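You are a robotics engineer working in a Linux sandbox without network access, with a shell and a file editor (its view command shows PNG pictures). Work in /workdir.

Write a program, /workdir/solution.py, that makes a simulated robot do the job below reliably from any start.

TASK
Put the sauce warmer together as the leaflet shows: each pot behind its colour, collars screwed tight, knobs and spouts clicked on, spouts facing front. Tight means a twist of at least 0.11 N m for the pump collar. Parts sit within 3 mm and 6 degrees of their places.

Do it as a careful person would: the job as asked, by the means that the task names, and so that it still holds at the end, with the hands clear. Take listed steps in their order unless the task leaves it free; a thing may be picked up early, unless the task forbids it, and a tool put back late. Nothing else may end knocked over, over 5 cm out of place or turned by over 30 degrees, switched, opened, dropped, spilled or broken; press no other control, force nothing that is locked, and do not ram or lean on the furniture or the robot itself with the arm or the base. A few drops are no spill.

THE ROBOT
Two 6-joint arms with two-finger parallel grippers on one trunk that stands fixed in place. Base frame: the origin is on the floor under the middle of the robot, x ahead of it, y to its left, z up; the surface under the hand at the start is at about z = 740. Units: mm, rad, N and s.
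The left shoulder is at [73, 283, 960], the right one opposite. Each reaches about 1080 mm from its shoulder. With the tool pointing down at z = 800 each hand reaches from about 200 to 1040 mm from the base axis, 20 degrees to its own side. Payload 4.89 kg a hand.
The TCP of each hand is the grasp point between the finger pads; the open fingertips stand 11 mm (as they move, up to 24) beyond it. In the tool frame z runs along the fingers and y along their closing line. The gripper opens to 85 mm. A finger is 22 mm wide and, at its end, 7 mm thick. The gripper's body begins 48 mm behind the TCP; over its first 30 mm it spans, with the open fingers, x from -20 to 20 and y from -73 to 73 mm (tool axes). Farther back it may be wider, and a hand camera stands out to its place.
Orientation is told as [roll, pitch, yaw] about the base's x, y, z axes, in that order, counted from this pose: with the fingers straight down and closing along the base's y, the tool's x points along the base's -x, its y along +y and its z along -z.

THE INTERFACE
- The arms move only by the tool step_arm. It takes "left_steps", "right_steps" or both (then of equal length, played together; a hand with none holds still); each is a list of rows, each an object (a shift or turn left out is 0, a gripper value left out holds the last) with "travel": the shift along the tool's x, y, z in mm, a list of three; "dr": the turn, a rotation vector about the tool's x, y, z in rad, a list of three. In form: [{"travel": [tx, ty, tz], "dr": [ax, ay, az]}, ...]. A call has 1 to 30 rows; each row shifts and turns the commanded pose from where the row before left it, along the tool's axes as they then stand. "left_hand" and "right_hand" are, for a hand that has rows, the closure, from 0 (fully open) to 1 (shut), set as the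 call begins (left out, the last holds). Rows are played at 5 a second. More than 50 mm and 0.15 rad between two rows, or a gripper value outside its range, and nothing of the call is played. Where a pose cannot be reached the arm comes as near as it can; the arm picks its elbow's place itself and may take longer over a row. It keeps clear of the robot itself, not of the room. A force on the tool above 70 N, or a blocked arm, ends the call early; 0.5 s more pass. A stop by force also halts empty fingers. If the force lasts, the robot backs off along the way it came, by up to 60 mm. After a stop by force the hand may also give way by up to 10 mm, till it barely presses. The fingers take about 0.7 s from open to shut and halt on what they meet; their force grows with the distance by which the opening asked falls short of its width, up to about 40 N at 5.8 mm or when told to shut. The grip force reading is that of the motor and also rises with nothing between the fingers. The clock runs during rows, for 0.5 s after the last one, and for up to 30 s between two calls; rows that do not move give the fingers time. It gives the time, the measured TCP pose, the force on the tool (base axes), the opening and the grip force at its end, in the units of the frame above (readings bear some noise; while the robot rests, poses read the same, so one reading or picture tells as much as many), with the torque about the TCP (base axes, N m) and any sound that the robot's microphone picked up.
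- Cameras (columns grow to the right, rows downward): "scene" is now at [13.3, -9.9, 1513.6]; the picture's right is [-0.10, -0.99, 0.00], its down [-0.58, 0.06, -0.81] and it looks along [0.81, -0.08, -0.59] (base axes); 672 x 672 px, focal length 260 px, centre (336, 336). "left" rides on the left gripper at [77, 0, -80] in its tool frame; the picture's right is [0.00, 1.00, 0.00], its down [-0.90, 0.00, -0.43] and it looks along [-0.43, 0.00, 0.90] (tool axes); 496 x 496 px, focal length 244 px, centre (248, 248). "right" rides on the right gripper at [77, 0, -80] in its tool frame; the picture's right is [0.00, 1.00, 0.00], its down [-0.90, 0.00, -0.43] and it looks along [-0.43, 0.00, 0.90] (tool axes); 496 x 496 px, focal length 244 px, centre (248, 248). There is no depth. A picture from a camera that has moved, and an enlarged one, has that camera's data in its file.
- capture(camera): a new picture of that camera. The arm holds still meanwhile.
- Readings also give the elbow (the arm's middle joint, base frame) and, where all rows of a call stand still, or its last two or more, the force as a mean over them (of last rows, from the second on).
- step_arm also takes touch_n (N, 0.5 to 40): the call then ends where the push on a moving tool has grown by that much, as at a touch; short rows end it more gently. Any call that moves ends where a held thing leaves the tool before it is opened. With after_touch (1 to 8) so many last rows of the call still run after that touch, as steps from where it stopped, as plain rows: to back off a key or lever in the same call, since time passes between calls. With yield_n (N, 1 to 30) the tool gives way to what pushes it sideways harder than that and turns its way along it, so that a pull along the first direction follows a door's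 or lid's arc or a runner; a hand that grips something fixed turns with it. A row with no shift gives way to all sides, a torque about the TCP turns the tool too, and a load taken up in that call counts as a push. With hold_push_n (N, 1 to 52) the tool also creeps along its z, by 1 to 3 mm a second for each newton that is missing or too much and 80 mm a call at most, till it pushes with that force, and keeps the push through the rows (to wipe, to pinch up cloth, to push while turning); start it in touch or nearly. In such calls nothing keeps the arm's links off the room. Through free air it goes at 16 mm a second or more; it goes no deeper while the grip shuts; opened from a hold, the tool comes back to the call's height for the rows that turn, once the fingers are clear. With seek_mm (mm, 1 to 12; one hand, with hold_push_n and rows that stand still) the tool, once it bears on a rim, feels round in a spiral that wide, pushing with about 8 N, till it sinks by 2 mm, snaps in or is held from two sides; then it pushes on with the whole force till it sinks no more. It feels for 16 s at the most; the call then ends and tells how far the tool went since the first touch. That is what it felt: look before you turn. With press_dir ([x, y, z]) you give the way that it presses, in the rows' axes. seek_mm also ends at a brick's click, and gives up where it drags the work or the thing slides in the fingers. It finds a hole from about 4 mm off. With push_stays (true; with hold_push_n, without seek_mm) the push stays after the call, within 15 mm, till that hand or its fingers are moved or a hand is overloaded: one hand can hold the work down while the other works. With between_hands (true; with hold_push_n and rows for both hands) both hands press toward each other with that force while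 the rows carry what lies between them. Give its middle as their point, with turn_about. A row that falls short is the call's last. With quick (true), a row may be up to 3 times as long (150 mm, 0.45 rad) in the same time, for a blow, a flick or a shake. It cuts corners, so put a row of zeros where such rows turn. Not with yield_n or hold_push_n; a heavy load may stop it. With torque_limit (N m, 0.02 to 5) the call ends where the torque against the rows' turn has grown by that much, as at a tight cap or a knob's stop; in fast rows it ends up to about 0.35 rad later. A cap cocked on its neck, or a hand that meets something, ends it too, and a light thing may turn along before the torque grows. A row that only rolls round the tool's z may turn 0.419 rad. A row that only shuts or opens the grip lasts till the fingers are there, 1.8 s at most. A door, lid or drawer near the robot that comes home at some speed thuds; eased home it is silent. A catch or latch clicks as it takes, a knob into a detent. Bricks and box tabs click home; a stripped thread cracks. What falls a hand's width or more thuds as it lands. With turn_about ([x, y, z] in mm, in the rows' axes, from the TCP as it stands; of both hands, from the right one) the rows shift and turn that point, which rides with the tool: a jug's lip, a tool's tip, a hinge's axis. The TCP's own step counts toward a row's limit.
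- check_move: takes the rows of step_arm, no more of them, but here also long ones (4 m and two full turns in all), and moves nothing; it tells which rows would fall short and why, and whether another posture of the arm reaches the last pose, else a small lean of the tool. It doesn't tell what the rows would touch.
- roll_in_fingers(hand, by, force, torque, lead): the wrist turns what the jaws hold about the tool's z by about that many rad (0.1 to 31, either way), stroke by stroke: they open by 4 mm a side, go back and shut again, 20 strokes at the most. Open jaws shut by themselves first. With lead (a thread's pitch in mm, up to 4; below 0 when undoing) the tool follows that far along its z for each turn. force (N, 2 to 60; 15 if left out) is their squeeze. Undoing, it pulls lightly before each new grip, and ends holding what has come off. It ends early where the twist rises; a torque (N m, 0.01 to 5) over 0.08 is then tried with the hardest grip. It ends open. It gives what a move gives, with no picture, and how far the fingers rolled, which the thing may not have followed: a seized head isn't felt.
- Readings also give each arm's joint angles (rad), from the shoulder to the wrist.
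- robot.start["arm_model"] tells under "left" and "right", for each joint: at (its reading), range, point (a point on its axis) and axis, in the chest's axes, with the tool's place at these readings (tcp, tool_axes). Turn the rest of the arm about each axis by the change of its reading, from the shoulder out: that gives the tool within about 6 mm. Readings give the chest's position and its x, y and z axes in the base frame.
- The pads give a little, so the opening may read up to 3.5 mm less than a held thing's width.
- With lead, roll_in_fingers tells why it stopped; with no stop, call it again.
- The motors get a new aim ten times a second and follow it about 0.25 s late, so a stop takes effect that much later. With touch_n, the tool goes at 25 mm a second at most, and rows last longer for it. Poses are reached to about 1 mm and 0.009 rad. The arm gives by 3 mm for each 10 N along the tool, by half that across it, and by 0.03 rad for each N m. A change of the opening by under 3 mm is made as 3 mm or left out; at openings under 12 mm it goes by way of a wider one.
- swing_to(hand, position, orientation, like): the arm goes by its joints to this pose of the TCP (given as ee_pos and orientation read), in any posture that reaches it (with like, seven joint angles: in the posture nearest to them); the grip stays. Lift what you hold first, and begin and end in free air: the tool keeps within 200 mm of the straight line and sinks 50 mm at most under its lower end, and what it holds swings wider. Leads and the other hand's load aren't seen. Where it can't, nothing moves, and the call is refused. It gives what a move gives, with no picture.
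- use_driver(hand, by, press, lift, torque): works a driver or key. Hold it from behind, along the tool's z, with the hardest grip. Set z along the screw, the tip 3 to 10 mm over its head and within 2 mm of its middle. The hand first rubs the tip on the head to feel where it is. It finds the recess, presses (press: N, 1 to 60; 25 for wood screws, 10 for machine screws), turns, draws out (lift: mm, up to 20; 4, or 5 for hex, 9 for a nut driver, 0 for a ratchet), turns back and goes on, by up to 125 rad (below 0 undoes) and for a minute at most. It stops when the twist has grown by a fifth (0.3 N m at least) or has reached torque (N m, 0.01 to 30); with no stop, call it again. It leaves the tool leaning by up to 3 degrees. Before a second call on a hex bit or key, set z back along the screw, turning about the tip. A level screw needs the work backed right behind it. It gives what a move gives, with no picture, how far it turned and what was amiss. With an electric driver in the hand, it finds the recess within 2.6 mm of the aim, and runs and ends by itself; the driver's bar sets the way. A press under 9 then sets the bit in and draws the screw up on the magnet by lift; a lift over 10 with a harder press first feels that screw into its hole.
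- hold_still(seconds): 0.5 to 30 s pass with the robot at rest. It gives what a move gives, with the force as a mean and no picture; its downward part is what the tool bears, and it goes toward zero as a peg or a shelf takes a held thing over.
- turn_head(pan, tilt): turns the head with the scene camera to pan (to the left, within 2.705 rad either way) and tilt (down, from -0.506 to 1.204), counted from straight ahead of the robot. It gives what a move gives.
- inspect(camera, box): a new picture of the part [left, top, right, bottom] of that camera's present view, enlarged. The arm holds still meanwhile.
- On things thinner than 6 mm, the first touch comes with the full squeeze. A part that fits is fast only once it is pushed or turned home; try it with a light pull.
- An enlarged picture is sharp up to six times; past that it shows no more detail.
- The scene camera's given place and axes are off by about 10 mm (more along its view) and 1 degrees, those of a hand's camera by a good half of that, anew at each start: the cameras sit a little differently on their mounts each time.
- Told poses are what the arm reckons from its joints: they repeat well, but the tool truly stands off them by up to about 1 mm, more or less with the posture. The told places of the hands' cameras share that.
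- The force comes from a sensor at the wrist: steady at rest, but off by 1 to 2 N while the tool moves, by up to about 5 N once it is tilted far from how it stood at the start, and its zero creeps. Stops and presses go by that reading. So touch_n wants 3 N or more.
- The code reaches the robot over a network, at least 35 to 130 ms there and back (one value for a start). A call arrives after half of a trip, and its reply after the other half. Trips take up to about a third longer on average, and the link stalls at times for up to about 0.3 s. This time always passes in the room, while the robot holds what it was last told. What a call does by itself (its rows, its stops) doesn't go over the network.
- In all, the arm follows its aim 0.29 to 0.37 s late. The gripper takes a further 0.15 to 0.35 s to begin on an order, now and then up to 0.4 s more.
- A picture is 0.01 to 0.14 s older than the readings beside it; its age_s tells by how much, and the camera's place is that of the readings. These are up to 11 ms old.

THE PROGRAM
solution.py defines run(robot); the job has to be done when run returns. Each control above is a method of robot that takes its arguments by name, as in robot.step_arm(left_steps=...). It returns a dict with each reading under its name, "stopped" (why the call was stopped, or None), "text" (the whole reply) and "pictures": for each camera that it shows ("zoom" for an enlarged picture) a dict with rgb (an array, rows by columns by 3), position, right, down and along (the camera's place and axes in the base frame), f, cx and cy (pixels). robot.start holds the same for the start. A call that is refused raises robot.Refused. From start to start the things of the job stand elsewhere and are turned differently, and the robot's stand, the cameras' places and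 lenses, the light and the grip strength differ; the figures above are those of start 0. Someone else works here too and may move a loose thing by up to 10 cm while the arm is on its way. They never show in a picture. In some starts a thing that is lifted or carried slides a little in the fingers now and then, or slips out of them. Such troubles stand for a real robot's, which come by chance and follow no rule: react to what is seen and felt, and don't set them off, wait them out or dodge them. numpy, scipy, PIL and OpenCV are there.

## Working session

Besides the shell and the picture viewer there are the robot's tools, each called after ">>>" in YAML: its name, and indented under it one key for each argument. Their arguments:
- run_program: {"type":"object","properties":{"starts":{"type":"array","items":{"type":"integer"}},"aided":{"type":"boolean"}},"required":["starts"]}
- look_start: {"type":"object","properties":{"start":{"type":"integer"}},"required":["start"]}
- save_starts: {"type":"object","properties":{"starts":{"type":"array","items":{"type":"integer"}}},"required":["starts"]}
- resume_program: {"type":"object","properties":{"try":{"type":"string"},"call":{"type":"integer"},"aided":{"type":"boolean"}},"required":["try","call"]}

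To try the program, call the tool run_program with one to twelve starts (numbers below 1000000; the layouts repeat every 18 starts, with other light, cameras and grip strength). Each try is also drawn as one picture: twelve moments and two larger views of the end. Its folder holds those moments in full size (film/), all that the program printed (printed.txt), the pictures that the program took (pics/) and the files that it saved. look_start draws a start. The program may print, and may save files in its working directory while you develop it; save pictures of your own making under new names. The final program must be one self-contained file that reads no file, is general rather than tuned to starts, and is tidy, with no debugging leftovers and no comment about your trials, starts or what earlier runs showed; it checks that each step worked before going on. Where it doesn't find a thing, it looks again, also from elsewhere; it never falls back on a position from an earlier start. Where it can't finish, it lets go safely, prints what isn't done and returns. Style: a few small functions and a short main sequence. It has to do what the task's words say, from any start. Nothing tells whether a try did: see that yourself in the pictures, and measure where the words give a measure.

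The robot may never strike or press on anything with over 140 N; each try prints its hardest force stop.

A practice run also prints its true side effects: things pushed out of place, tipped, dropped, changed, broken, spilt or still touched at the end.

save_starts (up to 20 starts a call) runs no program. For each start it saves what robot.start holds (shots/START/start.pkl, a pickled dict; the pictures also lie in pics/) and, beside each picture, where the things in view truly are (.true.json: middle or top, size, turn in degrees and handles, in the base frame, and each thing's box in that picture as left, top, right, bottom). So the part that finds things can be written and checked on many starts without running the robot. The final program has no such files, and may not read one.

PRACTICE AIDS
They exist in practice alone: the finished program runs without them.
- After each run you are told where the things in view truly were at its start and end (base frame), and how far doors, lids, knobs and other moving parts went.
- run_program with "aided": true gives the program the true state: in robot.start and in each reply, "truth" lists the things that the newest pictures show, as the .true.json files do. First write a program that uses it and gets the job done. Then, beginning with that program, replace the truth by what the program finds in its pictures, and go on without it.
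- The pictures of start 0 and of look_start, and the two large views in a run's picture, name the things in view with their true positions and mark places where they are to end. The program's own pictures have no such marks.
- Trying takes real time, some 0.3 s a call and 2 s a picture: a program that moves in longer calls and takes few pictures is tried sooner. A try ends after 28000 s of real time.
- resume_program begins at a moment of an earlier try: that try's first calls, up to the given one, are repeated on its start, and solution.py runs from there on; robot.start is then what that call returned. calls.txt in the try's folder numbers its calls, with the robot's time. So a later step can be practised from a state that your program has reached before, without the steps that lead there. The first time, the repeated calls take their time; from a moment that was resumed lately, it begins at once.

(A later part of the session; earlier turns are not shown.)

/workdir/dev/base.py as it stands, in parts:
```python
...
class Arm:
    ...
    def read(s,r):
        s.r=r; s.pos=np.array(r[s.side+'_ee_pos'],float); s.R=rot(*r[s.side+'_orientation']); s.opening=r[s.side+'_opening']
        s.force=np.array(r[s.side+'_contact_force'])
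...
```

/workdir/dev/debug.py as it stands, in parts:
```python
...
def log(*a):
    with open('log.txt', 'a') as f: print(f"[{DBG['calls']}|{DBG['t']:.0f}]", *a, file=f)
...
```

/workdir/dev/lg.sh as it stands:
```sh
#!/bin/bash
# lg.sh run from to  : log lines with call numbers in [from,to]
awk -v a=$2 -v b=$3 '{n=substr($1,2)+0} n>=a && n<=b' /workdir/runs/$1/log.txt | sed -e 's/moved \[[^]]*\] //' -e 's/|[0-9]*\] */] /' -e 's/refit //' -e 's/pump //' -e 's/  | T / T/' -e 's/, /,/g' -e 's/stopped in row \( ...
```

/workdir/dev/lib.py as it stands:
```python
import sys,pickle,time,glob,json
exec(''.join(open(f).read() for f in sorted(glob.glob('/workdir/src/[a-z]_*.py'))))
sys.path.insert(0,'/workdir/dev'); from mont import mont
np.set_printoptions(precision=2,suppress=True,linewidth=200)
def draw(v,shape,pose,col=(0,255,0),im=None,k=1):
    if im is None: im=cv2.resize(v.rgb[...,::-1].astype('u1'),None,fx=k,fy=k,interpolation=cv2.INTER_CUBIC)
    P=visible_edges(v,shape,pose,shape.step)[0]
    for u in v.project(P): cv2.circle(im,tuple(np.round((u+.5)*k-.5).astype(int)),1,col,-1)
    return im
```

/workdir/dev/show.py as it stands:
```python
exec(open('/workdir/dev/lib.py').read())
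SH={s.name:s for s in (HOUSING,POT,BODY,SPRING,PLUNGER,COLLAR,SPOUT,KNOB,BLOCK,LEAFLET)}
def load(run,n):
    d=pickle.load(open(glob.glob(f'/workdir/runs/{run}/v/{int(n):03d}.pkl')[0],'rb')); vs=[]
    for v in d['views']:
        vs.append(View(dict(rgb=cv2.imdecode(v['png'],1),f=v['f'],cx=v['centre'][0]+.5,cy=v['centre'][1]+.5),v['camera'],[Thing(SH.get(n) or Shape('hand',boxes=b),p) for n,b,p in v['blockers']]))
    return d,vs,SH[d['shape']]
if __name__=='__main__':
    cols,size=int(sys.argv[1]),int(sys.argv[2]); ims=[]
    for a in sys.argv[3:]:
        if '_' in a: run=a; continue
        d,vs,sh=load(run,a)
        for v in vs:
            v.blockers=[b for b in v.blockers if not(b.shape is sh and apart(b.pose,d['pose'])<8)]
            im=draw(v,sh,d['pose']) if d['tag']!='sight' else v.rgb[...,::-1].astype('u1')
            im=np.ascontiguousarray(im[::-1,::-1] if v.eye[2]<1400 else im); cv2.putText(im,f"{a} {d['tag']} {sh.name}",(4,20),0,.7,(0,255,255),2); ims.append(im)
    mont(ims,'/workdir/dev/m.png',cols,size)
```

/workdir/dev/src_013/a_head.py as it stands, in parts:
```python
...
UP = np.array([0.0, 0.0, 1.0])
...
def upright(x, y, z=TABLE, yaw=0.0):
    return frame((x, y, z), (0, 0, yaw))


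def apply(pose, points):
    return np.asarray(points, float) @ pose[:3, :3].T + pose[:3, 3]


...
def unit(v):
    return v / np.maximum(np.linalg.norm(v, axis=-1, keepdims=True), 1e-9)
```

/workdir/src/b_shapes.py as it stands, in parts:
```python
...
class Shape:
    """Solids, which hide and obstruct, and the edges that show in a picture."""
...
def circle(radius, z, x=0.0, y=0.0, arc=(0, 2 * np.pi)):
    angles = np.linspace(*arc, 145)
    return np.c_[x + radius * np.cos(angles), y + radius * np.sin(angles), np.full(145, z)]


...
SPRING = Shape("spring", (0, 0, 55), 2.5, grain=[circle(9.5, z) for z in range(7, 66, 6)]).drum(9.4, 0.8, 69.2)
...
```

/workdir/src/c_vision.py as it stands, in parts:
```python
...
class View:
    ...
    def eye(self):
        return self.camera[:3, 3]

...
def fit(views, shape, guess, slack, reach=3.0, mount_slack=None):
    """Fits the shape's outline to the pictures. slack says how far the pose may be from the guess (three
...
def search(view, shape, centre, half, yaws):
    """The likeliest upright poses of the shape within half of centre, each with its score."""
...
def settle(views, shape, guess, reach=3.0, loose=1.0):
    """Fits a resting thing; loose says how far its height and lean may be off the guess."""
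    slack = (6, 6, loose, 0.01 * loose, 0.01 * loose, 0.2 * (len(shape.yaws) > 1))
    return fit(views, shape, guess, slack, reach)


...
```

```bash
cd /workdir; dev/lg.sh 014_start4 152 200 | grep -v -E 'TRUTH.*(pot|knob|collar|plunger|block|housing|body)' | cut -c1-170; echo; dev/lg.sh 014_start4 441 472 | grep -v -E 'TRUTH.*(pot|knob|collar|plunger|housing|body)' | cut -c1-170
```

```text
[152] . r 1 hand=0.53 [379.9,-599.2,1056.6] F [0.1,0.0,0.0] M 0.0 w 41.7 
[153] . l 22 [379.2,598.9,1055.4] F [0.4,-0.1,0.5] M -0.02 w 40.6 
[154] . r 21 [907.3,-411.8,907.9] F [-0.4,0.3,-0.1] M -0.02 w 41.7 
[155] spring 47 (910.1,-412.2,739.9 y-0.0 l0.1) q0.82 Td(1.1,-0.3,-0.1) y-168 l0
[156] . r 4 [907.6,-412.7,848.1] F [-0.1,0.4,-0.2] M -0.02 w 41.7 
[157] spring 48 (909.4,-412.1,739.5 y0.0 l0.1) q0.83 Td(0.4,-0.1,-0.5) y-168 l0
[158] . r 2 [906.6,-411.9,848.5] F [-0.1,0.7,0.1] M -0.02 w 41.7 
[159] . r 12 touch=4 [906.2,-412.1,817.3] F [0.0,0.1,-0.1] M 0.0 w 41.7 
[160] . r 1 hand=1.0 [906.2,-412.0,817.4] F [0.2,0.2,0.1] M -0.01 w 18.3 
[161] . r 4 [905.9,-411.8,847.0] F [0.0,0.5,-0.4] M -0.04 w 18.3 
[162] . r 19 [906.0,-411.9,949.2] F [0.1,0.0,-0.3] M -0.03 w 0.0 row4 the held thing left the tool
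[162] !!! TROUBLE the arm did not get where it was sent
[162] > back_off 
[163] . l 1 hand=0.36 [379.2,598.9,1055.4] F [0.2,0.0,0.7] M -0.02 w 54.2 
[164] . l 2 [379.2,598.9,1055.4] F [0.2,-0.1,0.2] M -0.02 w 54.2 
[165] . r 1 hand=0.81 [905.9,-411.9,949.4] F [0.1,0.3,-0.2] M -0.03 w 16.0 
[166] . r 6 [905.6,-411.8,999.2] F [-0.2,0.1,-0.2] M -0.02 w 16.0 
[167] . r 20 [379.8,-599.7,1054.4] F [0.3,0.0,-0.2] M 0.0 w 16.0 
[168] TRUTH review spring [804.0,121.0,797.0] [762.0,832.0] y -148.0 l 0
[168] TRUTH review spring [909.0,-412.0,775.0] [740.0,810.0] y 104.0 l 0
[168] TRUTH review spout [699.0,359.0,785.0] [764.0,806.0] y -83.0 l 0
[168] TRUTH review spout [758.0,-305.0,785.0] [764.0,806.0] y -89.0 l 0
[168] > review 
[169] housing 49 (804.4,61.8,740.2 y3.1 l0.2) q0.99 Td(0.4,-0.1,0.2) y3 l0
[170] draining block 50 (784.5,-252.7,740.0 y0.9 l0.1) q0.92 
[171] draining block 51 (729.5,310.2,740.0 y7.3 l0.1) q0.99 
[172] plunger 52 (784.6,-252.6,744.0 y0.9 l0.0) q0.93 Td(1.6,-0.6,-0.0) y1 l0
[173] plunger 53 (729.6,310.3,744.0 y7.3 l0.0) q0.95 Td(-1.4,0.3,-0.0) y7 l0
[174] collar 54 (670.8,149.0,740.0 y0.0 l0.0) q0.95 Td(-0.2,0.0,0.0) y5 l0
[175] collar 55 (658.0,-60.1,740.0 y0.0 l0.0) q0.98 Td(-0.0,-1.1,0.0) y5 l0
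[176] spout 56 (723.0,361.9,764.0 y7.3 l0.0) q0.84 Td(-1.3,-0.3,0.0) y7 l0
[177] spout 57 (785.4,-304.6,764.0 y1.1 l0.0) q0.82 Td(2.0,-0.1,0.0) y1 l0
[178] knob 58 (632.1,15.6,740.0 y0.0 l0.1) q0.96 Td(0.1,-0.4,-0.0) y-127 l0
[179] knob 59 (644.2,210.7,739.9 y0.0 l0.1) q0.96 Td(-0.7,-0.3,-0.1) y16 l0
[179] > take_stock 
[187] sights [60,61,62,63,64,65,66,67]
[187] gather spring (910.6,-411.6,740.0 y0.0 l0.0) [0.57,0.26,0.22,0.19]
[187] > install spring right
[187] > pick_up right cost 0.1 tilt 0.12 yaw 0.00 spin 0.52 (910.6,-411.6,740.0 y0.0 l0.0)
[188] . r 1 hand=0.53 [379.9,-599.7,1054.4] F [0.2,0.3,0.0] M 0.0 w 40.2 
[189] . r 21 [908.2,-412.9,907.6] F [-0.4,0.2,0.1] M -0.03 w 40.2 
[190] spring 68 (910.2,-411.6,739.9 y0.0 l0.1) q0.79 Td(1.2,0.3,-0.1) y-166 l0
[191] . r 4 [907.1,-412.2,849.1] F [0.0,0.1,-0.2] M -0.01 w 40.2 
[192] spring 69 (909.6,-412.1,739.5 y0.0 l0.1) q0.86 Td(0.6,-0.1,-0.5) y-166 l0
[193] . r 2 [907.0,-411.9,848.1] F [-0.4,0.2,0.0] M -0.01 w 40.2 
[194] . r 12 touch=4 [906.6,-411.8,816.9] F [0.2,0.5,-0.1] M 0.0 w 40.2 
[195] . r 1 hand=1.0 [906.7,-411.8,816.9] F [0.0,0.6,0.2] M -0.02 w 18.3 
[196] . r 4 [906.6,-411.7,847.2] F [-0.1,0.3,-0.7] M -0.04 w 18.3 
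[197] . r 19 [805.3,1.1,991.5] F [0.0,0.3,-0.2] M 0.01 w 18.3 
[198] see_held spring 70 (808.1,2.8,914.1 y33.0 l0.1) q0.85 Td(1.1,-0.2,-0.9) y-134 l0
[199] body 71 (807.0,1.8,757.9 y4.0 l0.1) q0.87 Td(0.1,-0.2,-0.1) y4 l0
[200] . r 3 [804.6,-0.2,969.1] F [0.1,0.1,-0.2] M 0.01 w 18.3 

[441] . l 22 [380.7,599.8,1054.6] F [0.4,-0.2,0.2] M -0.03 w 34.3 
[442] . r 19 [785.5,-304.2,901.4] F [0.4,-0.4,0.1] M -0.01 w 33.5 
[443] spout 131 (783.9,-304.2,764.0 y1.0 l0.1) q0.83 Td(0.4,0.3,0.0) y1 l0
[444] . r 4 [784.3,-304.4,841.4] F [0.2,0.1,-0.2] M 0.0 w 33.5 
[445] spout 132 (783.9,-304.5,764.2 y1.1 l0.1) q0.89 Td(0.4,0.0,0.2) y1 l0
[446] . r 2 [783.1,-304.5,841.6] F [0.2,0.2,0.1] M 0.0 w 33.5 
[447] . r 17 touch=4 [784.0,-305.4,794.4] F [0.2,-0.2,0.1] M 0.0 w 33.5 
[448] . r 1 hand=1.0 [784.0,-305.4,794.6] F [0.4,-0.2,0.2] M 0.01 w 17.9 
[449] . r 4 [784.8,-304.0,824.1] F [0.6,0.1,0.0] M -0.02 w 0.0 row4 the held thing left the tool
[449] !!! TROUBLE the arm did not get where it was sent
[449] > back_off 
[450] . l 1 hand=0.41 [380.7,599.8,1054.6] F [0.2,-0.5,-0.3] M -0.03 w 50.3 
[451] . l 2 [380.7,599.8,1054.6] F [0.4,-0.4,-0.1] M -0.03 w 50.3 
[452] . r 1 hand=0.81 [784.8,-304.0,824.0] F [0.6,0.0,0.1] M -0.02 w 16.0 
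[453] . r 6 [784.7,-304.2,873.9] F [0.3,-0.5,0.0] M -0.03 w 16.0 
[454] . r 20 [380.0,-598.6,1054.3] F [0.8,-0.1,0.2] M -0.02 w 16.0 
[455] TRUTH review spring [801.0,119.0,797.0] [762.0,832.0] y -147.0 l 0
[455] TRUTH review spring [808.0,0.0,797.0] [762.0,832.0] y 149.0 l 0
[455] TRUTH review spout [741.0,115.0,878.0] [857.0,899.0] y -85.0 l 0
[455] TRUTH review spout [751.0,-301.0,780.0] [747.0,813.0] y -98.0 l 23
[455] > review 
[456] housing 133 (804.5,61.7,740.2 y3.1 l0.1) q0.99 Td(0.5,-0.2,0.2) y3 l0
[457] draining block 134 (782.9,-253.2,739.9 y-0.1 l0.1) q0.92 
[458] draining block 135 (729.4,310.3,740.0 y7.3 l0.1) q1.00 
[459] knob 136 (632.1,15.6,739.9 y0.0 l0.1) q0.94 Td(0.1,-0.4,-0.1) y-127 l0
[460] knob 137 (644.3,210.7,739.9 y-0.0 l0.1) q0.94 Td(-0.7,-0.3,-0.1) y16 l0
[460] > take_stock 
[468] sights [138,139,140,141,142,143,144,145]
[468] gather spout (780.9,-305.7,764.0 y1.6 l0.1) [0.56,0.27]
[468] > install spout right
[468] > pick_up right cost 0.4 tilt 0.00 yaw 0.03 spin 0.00 (780.9,-305.7,764.0 y1.6 l0.1)
[469] . r 1 hand=0.6 [380.1,-598.6,1054.3] F [0.9,-0.1,0.2] M -0.02 w 33.9 
[470] . r 19 [781.7,-307.4,902.4] F [0.3,-0.1,0.1] M 0.0 w 33.9 
[471] spout 146 (777.3,-305.1,764.0 y-1.7 l0.0) q0.49 Td(0.8,-3.3,17.0) y-8 l23
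[471] !!! TROUBLE the spout is not where it was
[471] > back_off 
[472] . l 1 hand=0.36 [380.7,599.8,1054.6] F [0.3,-0.2,0.4] M -0.02 w 54.2 
```

```bash
cd /workdir; dev/lg.sh 014_start17 152 190 | cut -c1-170; echo; dev/lg.sh 014_start2 420 450 | grep -v -E 'TRUTH.*(pot|spout|spring|collar|plunger|block|housing|body)'| cut -c1-170
```

```text
[152] body 50 (851.6,88.0,757.8 y-7.0 l0.1) q0.95 Td(0.6,0.0,-0.2) y-7 l0
[153] . l 17 touch=4 [852.1,88.0,883.4] F [0.5,0.6,0.1] M 0.0 w 41.6 
[154] . l 1 hand=1.0 [852.1,88.0,883.5] F [0.2,0.2,0.0] M 0.0 w 27.2 
[155] . l 1 torque=0.3 [852.1,88.1,883.5] F [-0.3,0.7,0.0] M -0.03 w 27.2 
[156] . l 1 hand=0.51 [852.1,88.1,883.5] F [0.3,0.8,-0.3] M 0.0 w 41.6 
[157] . l 4 [852.0,88.3,933.4] F [0.6,0.5,-0.7] M -0.03 w 41.6 
[157] > see_nipple 
[158] . l 6 [842.6,90.1,973.7] F [0.0,1.1,-0.6] M -0.04 w 41.6 
[159] body 51 (851.7,88.4,757.5 y-3.9 l0.1) q0.95 Td(-0.3,0.4,-0.5) y-4 l0
[159] orient (851.7,88.4,757.5 y-3.9 l0.1) turned 0 support 42 of 46
[159] body 52 (851.7,88.4,757.5 y-3.9 l0.1) q0.95 Td(-0.2,0.4,-0.5) y-4 l0
[159] > install spring left
[159] > pick_up right cost 0.8 tilt 0.75 yaw 0.26 spin 0.52 (1017.6,-78.0,740.6 y-0.0 l0.0)
[160] . r 1 hand=0.53 [379.4,-599.1,1057.1] F [0.3,0.3,0.2] M 0.03 w 39.0 
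[161] . l 24 [378.7,599.6,1051.6] F [0.3,0.4,-0.2] M -0.02 w 41.6 
[162] . r 27 [1000.1,-81.8,906.7] F [-4.8,-2.5,-1.5] M 0.12 w 39.0 
[163] spring 53 (1016.8,-77.1,740.5 y-0.0 l0.1) q0.63 Td(-0.2,0.9,0.5) y46 l0
[164] . r 4 [1002.1,-82.0,849.2] F [-4.9,-2.8,-1.4] M 0.16 w 39.0 
[165] spring 54 (1020.4,-76.4,739.7 y-0.0 l0.1) q0.85 Td(3.3,1.6,-0.3) y46 l0
[166] . r 2 [1003.7,-80.4,848.3] F [-4.7,-2.7,-1.2] M 0.14 w 39.0 
[167] . r 12 touch=4 [1004.4,-80.6,816.7] F [-4.6,-2.3,-1.3] M 0.13 w 39.0 
[168] . r 1 hand=1.0 [1004.4,-80.6,816.7] F [-4.7,-2.5,-1.3] M 0.15 w 18.9 
[169] . r 4 [1004.4,-80.5,846.8] F [-4.7,-2.4,-2.1] M 0.12 w 18.9 
[170] . r 17 [849.7,197.8,991.0] F [-3.5,-4.2,-1.3] M 0.09 w 18.9 
[171] see_held spring 55 (862.0,208.6,914.4 y25.6 l0.7) q0.84 Td(1.8,4.0,0.4) y72 l1
[172] body 56 (859.8,209.3,758.2 y-4.2 l0.1) q0.95 Td(-1.2,1.4,0.2) y-4 l0
[173] . r 3 [847.6,198.3,968.7] F [-4.0,-3.9,-1.2] M 0.03 w 18.9 
[174] . r 2 [848.4,197.6,962.3] F [-3.5,-3.5,-1.2] M 0.01 w 18.9 
[175] . r 20 touch=4 [848.5,197.6,956.6] F [-3.8,-3.9,-0.1] M 0.02 w 18.9 row4 TOUCH
[176] . r 5 [847.5,197.7,991.8] F [-3.7,-4.4,-1.4] M 0.07 w 18.9 
[177] . r 6 [847.5,197.7,991.8] F [-3.8,-4.3,-1.4] M 0.06 w 18.9 
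[178] see_held spring 57 (859.7,209.0,915.3 y25.6 l0.6) q0.84 Td(2.5,3.3,0.3) y72 l0
[179] body 58 (860.3,209.4,758.4 y-4.2 l0.1) q0.95 Td(-0.7,1.5,0.4) y-4 l0
[180] . r 3 [848.5,197.7,968.8] F [-3.3,-4.0,-1.1] M 0.06 w 18.9 
[181] . r 2 [848.3,197.7,961.3] F [-3.5,-3.9,-0.8] M 0.04 w 18.9 
[182] . r 19 touch=4 [848.0,197.7,956.3] F [-3.2,-4.0,0.0] M 0.06 w 18.9 row5 TOUCH
[183] . r 5 [849.6,197.1,991.5] F [-3.7,-4.0,-1.9] M 0.02 w 18.9 
[184] . r 6 [848.3,196.9,992.2] F [-3.5,-4.1,-1.5] M 0.05 w 18.9 
[185] see_held spring 59 (859.6,209.0,915.7 y25.7 l0.5) q0.82 Td(1.9,4.0,-0.3) y72 l1
[186] body 60 (860.2,209.4,758.3 y-4.1 l0.1) q0.94 Td(-0.9,1.5,0.3) y-4 l0
[187] . r 3 [848.4,197.9,968.9] F [-3.7,-4.0,-1.2] M 0.05 w 18.9 
[188] . r 2 [848.3,196.9,961.6] F [-3.7,-4.2,-1.2] M 0.06 w 18.9 
[189] . r 19 touch=4 [848.4,197.2,956.5] F [-3.6,-4.1,0.1] M 0.06 w 18.9 row4 TOUCH
[190] . r 5 [848.0,197.3,991.3] F [-3.6,-4.4,-1.3] M 0.08 w 18.9 
[190] !!! TROUBLE the spring does not go in
[190] > back_off 

[420] spout 114 (776.5,9.9,856.8 y0.2 l0.0) q0.91 Td(0.0,-0.2,-0.2) y0 l0
[420] > install knob left
[420] > pick_up left cost 0.0 tilt 0.00 yaw -0.26 spin 0.00 (633.4,204.6,740.0 y0.0 l0.0)
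[421] . l 1 hand=0.39 [379.7,599.5,1052.9] F [-0.8,-0.1,0.0] M 0.02 w 52.1 
[422] . r 25 [380.5,-599.2,1056.8] F [-0.1,0.4,0.1] M 0.01 w 34.0 
[423] . l 19 [633.2,204.6,862.9] F [-0.8,0.6,0.4] M 0.02 w 52.1 
[424] knob 115 (633.7,204.0,740.0 y0.0 l0.0) q0.99 Td(0.7,-1.0,-0.0) y101 l0
[425] . l 4 [634.2,204.2,801.9] F [-0.9,0.1,0.3] M 0.01 w 52.1 
[426] knob 116 (628.5,211.2,740.0 y0.0 l0.0) q0.11 Td(9.5,74.2,0.0) y101 l0
[426] !!! TROUBLE the knob is not where it was
[426] > back_off 
[427] . l 1 hand=0.36 [634.3,204.2,801.9] F [-0.7,0.5,0.3] M 0.02 w 54.8 
[428] . l 6 [634.0,204.3,852.1] F [-0.5,0.3,0.0] M 0.0 w 54.8 
[429] . r 1 hand=0.41 [380.5,-599.2,1056.8] F [0.5,0.3,0.2] M 0.0 w 50.0 
[430] . r 2 [380.5,-599.2,1056.8] F [0.4,0.3,0.1] M 0.01 w 50.0 
[431] . l 20 [382.0,601.3,1052.8] F [-0.5,0.0,-0.1] M 0.01 w 54.8 
[432] TRUTH review knob [619.0,137.0,753.0] [740.0,766.0] y 11.0 l 0
[432] TRUTH review knob [671.0,-63.0,753.0] [740.0,766.0] y -119.0 l 0
[432] > review 
[433] housing 117 (808.1,69.8,739.8 y0.5 l0.1) q1.00 Td(0.1,-0.2,-0.2) y1 l0
[434] draining block 118 (746.4,-159.3,739.9 y-6.5 l0.1) q0.97 
[435] draining block 119 (774.7,320.7,740.0 y17.6 l0.1) q1.00 
[436] knob 120 (671.1,-63.1,739.9 y-0.0 l0.1) q0.96 Td(0.1,-0.1,-0.1) y-29 l0
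[436] > take_stock 
[444] sights [121,122,123,124,125,126,127,128]
[444] gather knob (619.1,136.5,740.0 y0.0 l0.0) [0.85,0.81,0.55,0.27]
[444] > install knob left
[444] > pick_up left cost 0.0 tilt 0.00 yaw -0.52 spin 0.00 (619.1,136.5,740.0 y0.0 l0.0)
[445] . l 1 hand=0.39 [382.1,601.3,1052.8] F [-0.4,0.1,0.0] M 0.01 w 52.1 
[446] . l 20 [620.5,137.4,864.1] F [-0.4,0.1,0.6] M 0.01 w 52.1 
[447] knob 129 (619.4,135.7,740.1 y0.0 l0.0) q1.00 Td(0.4,-1.3,0.1) y101 l0
[448] . l 4 [619.8,135.3,803.0] F [-1.0,0.3,0.1] M 0.02 w 52.1 
[449] knob 130 (619.4,135.8,740.1 y-0.0 l0.0) q0.97 Td(0.4,-1.2,0.1) y101 l0
[450] . l 2 [619.9,135.3,802.0] F [-0.8,0.2,0.2] M 0.01 w 52.1 
```

```bash
cd /workdir; python3 dev/show.py 3 520 014_start17 53 54 55 56 014_start4 70 146
```

```text
(no output)
```

View /workdir/dev/m.png

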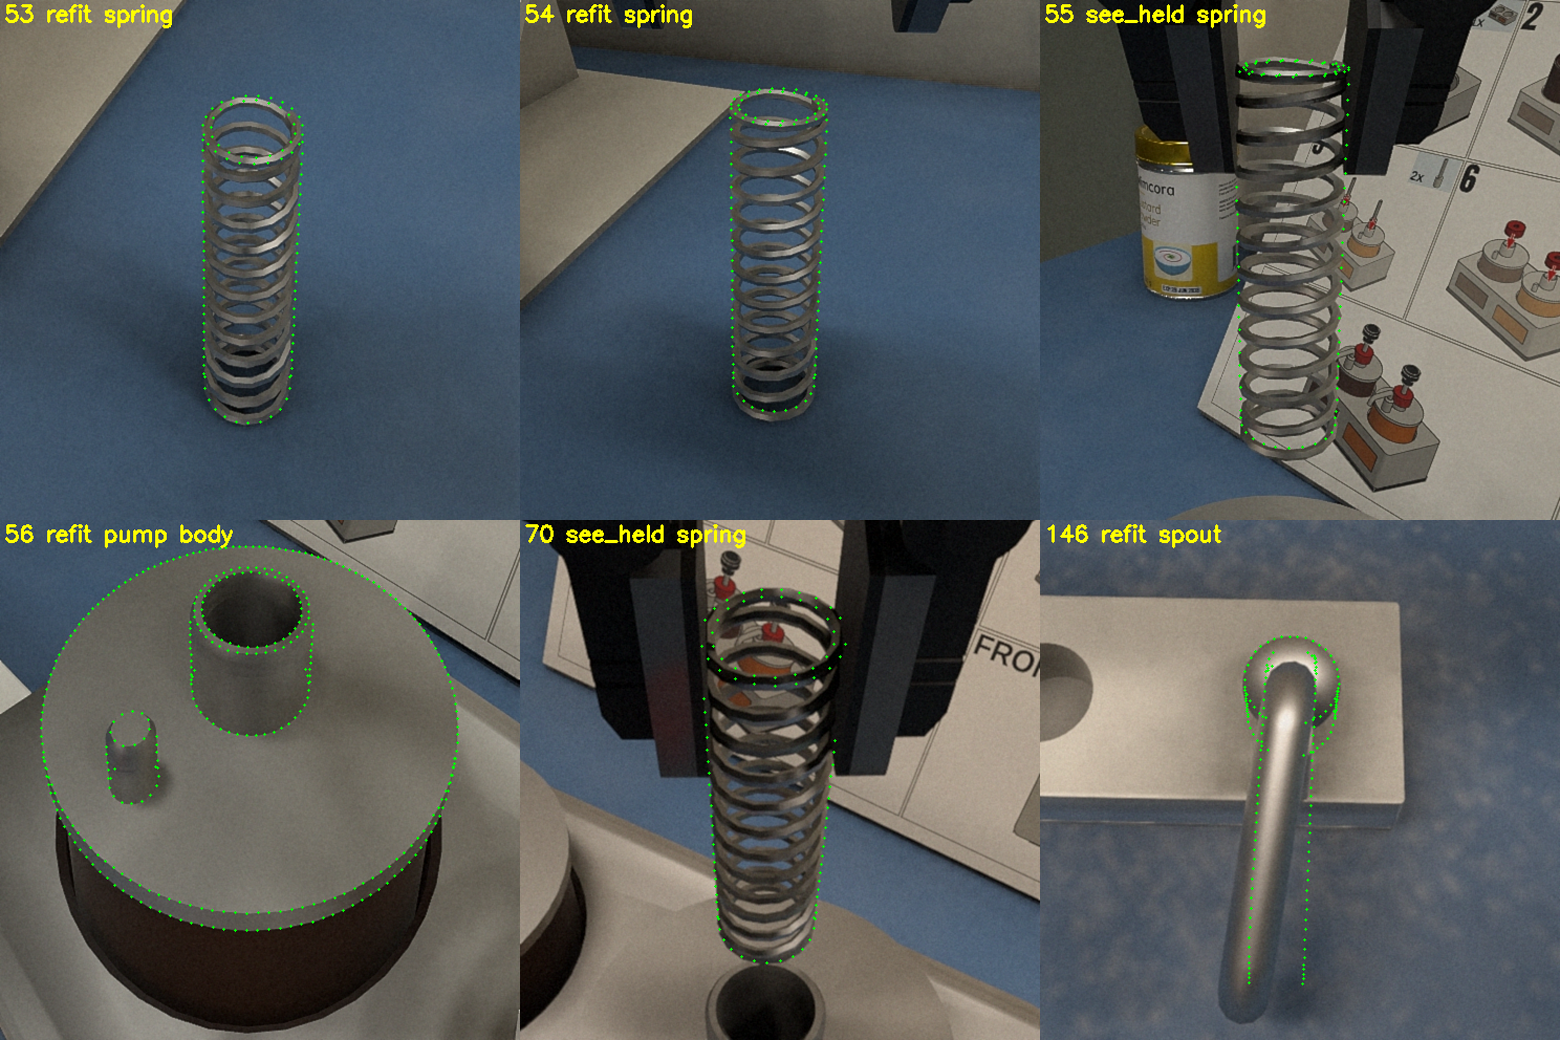

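```bash
cd /workdir; cat > /tmp/v.py <<'EOF'
exec(open('/workdir/dev/show.py').read().split("if __name__")[0])
ims=[]
for run,n,box in (('014_start17',54,(.3,.1,.7,.85)),('014_start17',55,(.28,.05,.68,.92)),('014_start4',134,(0,0,1,1))):
    d,vs,sh=load(run,n); im=vs[0].rgb[...,::-1].astype('u1')
    if vs[0].eye[2]<1400: im=im[::-1,::-1]
    h=len(im); im=im[int(box[1]*h):int(box[3]*h),int(box[0]*h):int(box[2]*h)]
    ims.append(cv2.resize(im,None,fx=800/len(im),fy=800/len(im),interpolation=cv2.INTER_CUBIC))
cv2.imwrite('/workdir/dev/m.png',np.hstack(ims))
EOF
python3 /tmp/v.py; grep -h -E 'see_held spring|refit spring' runs/01[34]*/log.txt | wc -l
```

```text
63
```

View /workdir/dev/m.png

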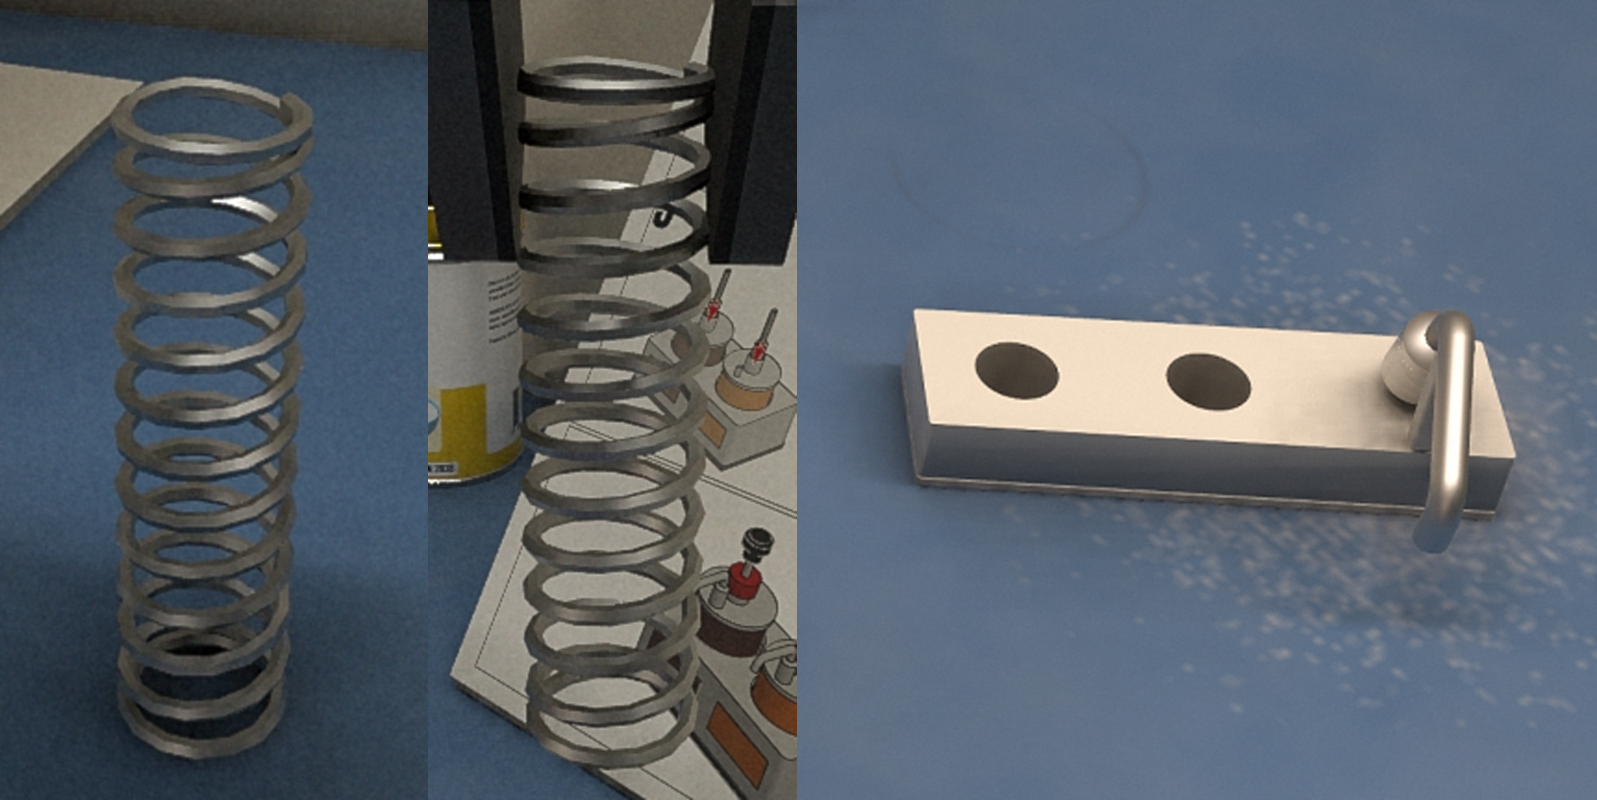

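```bash
cd /workdir; cat > /tmp/v.py <<'EOF'
exec(open('/workdir/dev/show.py').read().split("if __name__")[0])
ims=[]
for run,n,box in (('014_start4',135,(0,.25,1,.75)),('014_start2',118,(0,.25,1,.75)),('014_start2',119,(0,.25,1,.75)),('014_start4',50,(0,.25,1,.75))):
    d,vs,sh=load(run,n); im=vs[0].rgb[...,::-1].astype('u1')
    if vs[0].eye[2]<1400: im=im[::-1,::-1]
    h=len(im); im=im[int(box[1]*h):int(box[3]*h),int(box[0]*h):int(box[2]*h)]
    ims.append(cv2.resize(im,(760,380),interpolation=cv2.INTER_CUBIC))
cv2.imwrite('/workdir/dev/m.png',np.vstack([np.hstack(ims[:2]),np.hstack(ims[2:])]))
EOF
python3 /tmp/v.py
```

```text
(no output)
```

View /workdir/dev/m.png

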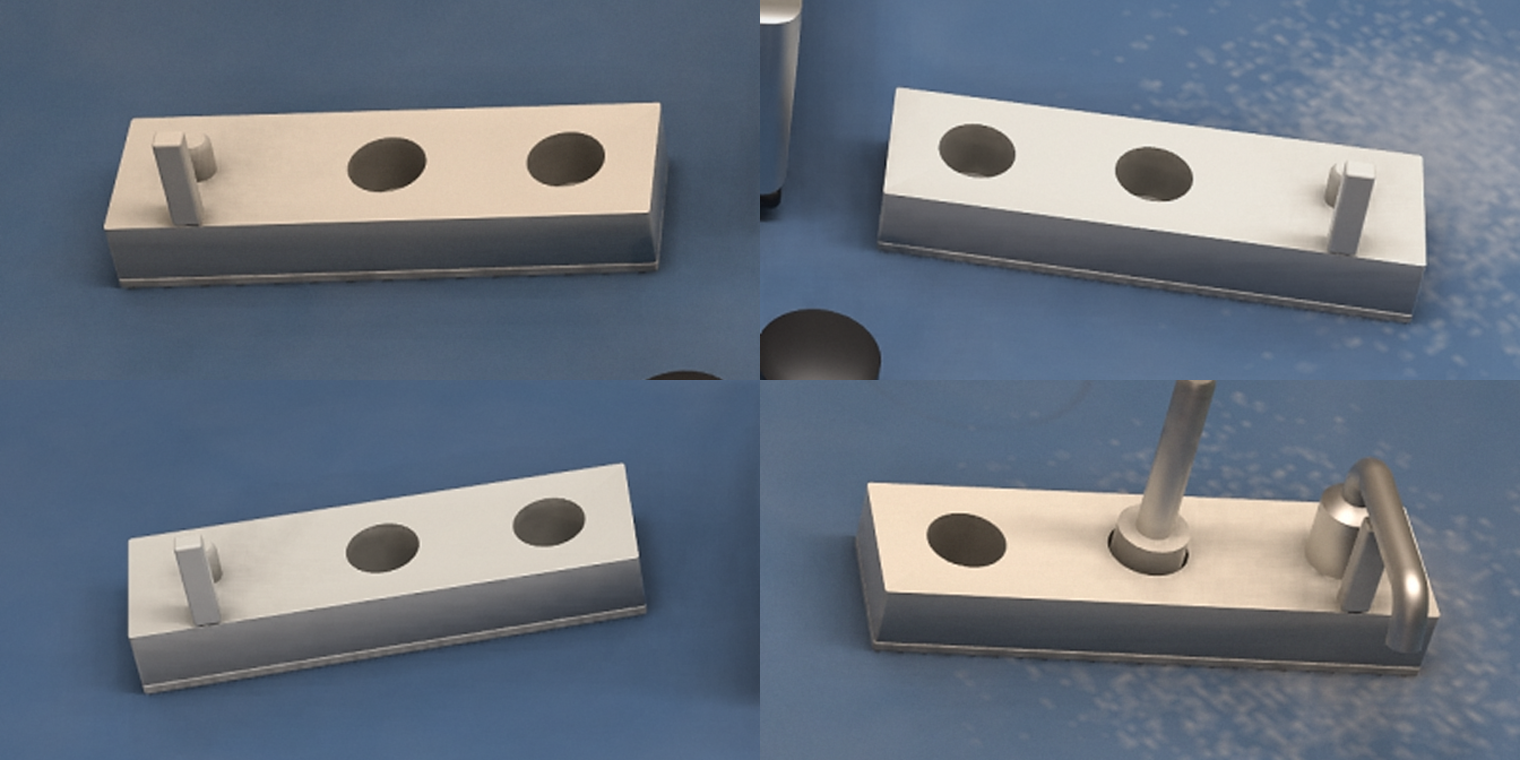

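```bash
cd /workdir; cat > dev/t5.py <<'EOF'
exec(open('/workdir/dev/show.py').read().split("if __name__")[0])
import re
cases=[]
for f in sorted(glob.glob('/workdir/runs/01[3-9]*/log.txt')):
    run=f.split('/')[-2]; k=0
    for l in open(f):
        m=re.search(r'(see_held|refit) spring (\d+) \(([-\d.]+),([-\d.]+),([-\d.]+) .*T d\(([-\d.]+),([-\d.]+),([-\d.]+)\)',l)
        if m:
            d,vs,sh=load(run,m[2])
            if vs[0].eye[2]>1400: continue
            k+=1
            if k>10: break
            est=apply(d['pose'],(0,0,35)); tr=np.r_[est[:2]-[float(m[6]),float(m[7])],d['pose'][2,3]-float(m[8])+35]
            cases.append((run,m[1],m[2],d,vs,tr))
print(len(cases))
def mk(zt,zb,R=8.6,r=.85,side=9.4,step=2.5):
    return Shape('spring',(0,0,55),step,drums=[(0,0,7.5,2,66)],tubes=[([(0,0,1),(0,0,69)],side),(circle(R,zt),r),(circle(R,zb),r)],grain=SPRING.grain)
def ev(name,S):
    out=[];qs=[]
    for run,kind,n,d,vs,tr in cases:
        v=vs[0]; v.blockers=[b for b in v.blockers if b.shape is not SPRING]
        ray=unit((tr-v.eye)*[1,1,0]); es=[]
        for off in (-2,2):
            g=upright(*(tr-35*UP+off*ray))
            if kind=='refit': p,q=settle(vs,S,g,5)
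            else: p,q=fit(vs,S,g,(2,2,3,.04,.04,0),3)
            es.append((apply(p,(0,0,35))-tr)@ray); qs.append(q)
        out.append(es)
    out=np.array(out); print(name,'mean %.2f rms %.2f max %.1f spread %.2f q %.2f min %.2f'%(out.mean(),np.sqrt((out**2).mean()),abs(out).max(),abs(out[:,0]-out[:,1]).mean(),np.mean(qs),min(qs)), np.round(out.mean(1),0).astype(int))
ev('old',SPRING)
ev('t68.5',mk(68.5,1.5)); ev('t69',mk(69,1)); ev('t68.7 r1',mk(68.7,1.3,8.5,1.0)); ev('t69.3',mk(69.3,.7))
EOF
python3 dev/t5.py; grep -h see_held runs/014*/log.txt | awk '{for(i=1;i<=NF;i++) if($i=="moved"){s=""; for(j=i+1;j<=i+4;j++) s=s" "$j; print $3,$4,s}}' | tr -d '[]' | awk '{if ($3*$3+$4*$4+$5*$5>6) print}' | head -20
```

```text
36
old mean 0.58 rms 1.28 max 3.8 spread 1.76 q 0.76 min 0.54 [0 0 1 0 0 1 0 0 1 0 1 1 0 2 0 1 1 1 0 1 1 2 0 1 1 0 0 1 0 0 0 0 1 0 1 1]
t68.5 mean 0.63 rms 1.37 max 3.4 spread 2.00 q 0.74 min 0.46 [0 0 0 0 1 0 0 0 0 0 0 0 1 2 0 1 1 1 0 1 1 1 0 1 1 1 0 1 0 0 0 1 2 1 1 1]
t69 mean 0.61 rms 1.45 max 3.8 spread 2.16 q 0.75 min 0.55 [0 1 0 0 1 1 1 0 0 1 0 0 1 2 0 0 0 0 0 0 1 2 0 2 1 1 1 0 0 0 0 1 1 1 1 1]
t68.7 r1 mean 0.60 rms 1.46 max 3.5 spread 2.22 q 0.73 min 0.50 [0 1 0 0 1 0 0 0 0 0 1 1 1 2 0 0 0 0 0 0 1 1 0 2 1 1 1 0 0 0 1 1 1 0 1 1]
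t69.3 mean 0.56 rms 1.40 max 3.5 spread 2.11 q 0.73 min 0.58 [0 1 0 0 0 1 0 0 0 1 0 0 1 2 0 1 0 0 0 0 1 2 0 2 1 1 1 1 0 0 0 0 1 1 1 1]
spring 45   0.6 -0.48 -4.14
plunger 58   2.02 0.56 -2.64
spring 126   0.84 2.34 -3.21
spring 165   0.11 0.21 -12.04
spring 200   0.13 1.68 -4.75
spring 237  -0.24 -0.33 -7.27 q0.71
plunger 53   1.76 -0.67 -2.12
plunger 74   2.65 -1.33 -2.7
plunger 79   2.11 2.25 -2.6
```

```bash
cd /workdir; grep see_held runs/014*/log.txt | python3 -c "
import sys,re
for l in sys.stdin:
    m=re.search(r'moved \[([^\]]*)\]',l); v=[float(x) for x in m[1].split()]
    if sum(x*x for x in v)>4 and 'start17' not in l: print(l.strip().replace('runs/','').replace('/log.txt','')[:170])
"; dev/lg.sh 014_start0 0 500 | grep -E 'stroke|torque=0.23|orient' | cut -c1-150 | head -50
```

```text
014_start0:[43|102]   see_held pot 14 (814.2,128.5,854.8 y11.6 l1.2) moved [-1.25  1.56  1.16] q0.89  | T d(0.4,0.5,0.8) y95 l1
014_start0:[144|289]   see_held spring 45 (817.3,127.3,910.1 y-3.1 l1.0) moved [ 0.6  -0.48 -4.14] q0.82  | T d(1.1,-0.1,-3.9) y168 l1
014_start0:[201|395]   see_held plunger 58 (809.5,8.4,912.1 y-3.6 l1.0) moved [ 2.02  0.56 -2.64] q0.70  | T d(0.7,1.3,-2.9) y-4 l0
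014_start2:[180|373]   see_held plunger 53 (808.7,128.2,912.1 y0.4 l1.2) moved [ 1.76 -0.67 -2.12] q0.85  | T d(0.8,-1.8,-1.9) y0 l0
014_start4:[43|106]   see_held pot 14 (801.4,124.7,855.5 y3.1 l1.7) moved [-0.87  1.8   1.01] q0.93  | T d(-0.1,0.3,1.5) y12 l2
014_start4:[216|410]   see_held plunger 74 (804.6,121.2,912.6 y-11.8 l2.3) moved [ 2.65 -1.33 -2.7 ] q0.89  | T d(0.3,0.2,-2.4) y-12 l1
014_start4:[236|447]   see_held plunger 79 (808.5,4.1,912.3 y3.3 l2.0) moved [ 2.11  2.25 -2.6 ] q0.77  | T d(1.6,0.9,-2.7) y4 l0
[75] orient (954.1,478.9,739.6 y-79.4 l0.1) turned 88 support 33 of 46
[97] orient (816.0,127.4,757.6 y-8.7 l0.0) turned 0 support 40 of 46
[97] > stroke body by 0.10 
[107] orient (816.0,127.2,757.5 y-3.0 l0.1) turned 0 support 37 of 45
[110] orient (986.5,-325.0,740.1 y17.2 l0.0) turned -147 support 37 of 46
[133] orient (808.0,8.1,757.3 y-3.5 l0.1) turned 0 support 39 of 45
[230] > stroke collar by -5.00 0.085
[241] > stroke collar by -5.00 0.085
[253] > stroke collar by -5.00 0.085
[265] > stroke collar by -5.00 0.085
[275] > stroke collar by -0.60 0.23
[282] . l 20 torque=0.23 hold=17 [815.0,125.9,892.5] F [0.2,0.3,0.4] M -0.05 w 38.8 row8 TORQUE
[286] orient (816.0,126.0,757.5 y-0.6 l0.0) turned 0 support 40 of 45
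[286] > stroke collar by -0.05 
[296] orient (816.2,125.2,757.6 y-2.9 l0.2) turned 0 support 39 of 45
[316] > stroke collar by -5.00 0.085
[328] > stroke collar by -5.00 0.085
[340] > stroke collar by -5.00 0.085
[352] > stroke collar by -5.00 0.085
[362] > stroke collar by -0.60 0.23
[369] . l 20 torque=0.23 hold=17 [807.8,5.5,891.4] F [-0.4,0.6,1.2] M -0.06 w 38.5 row17 TORQUE
[373] orient (807.6,5.8,757.5 y-9.2 l0.0) turned 0 support 40 of 46
[373] > stroke collar by 0.10 
[383] orient (807.8,5.7,757.4 y-3.2 l0.1) turned 0 support 40 of 45
```

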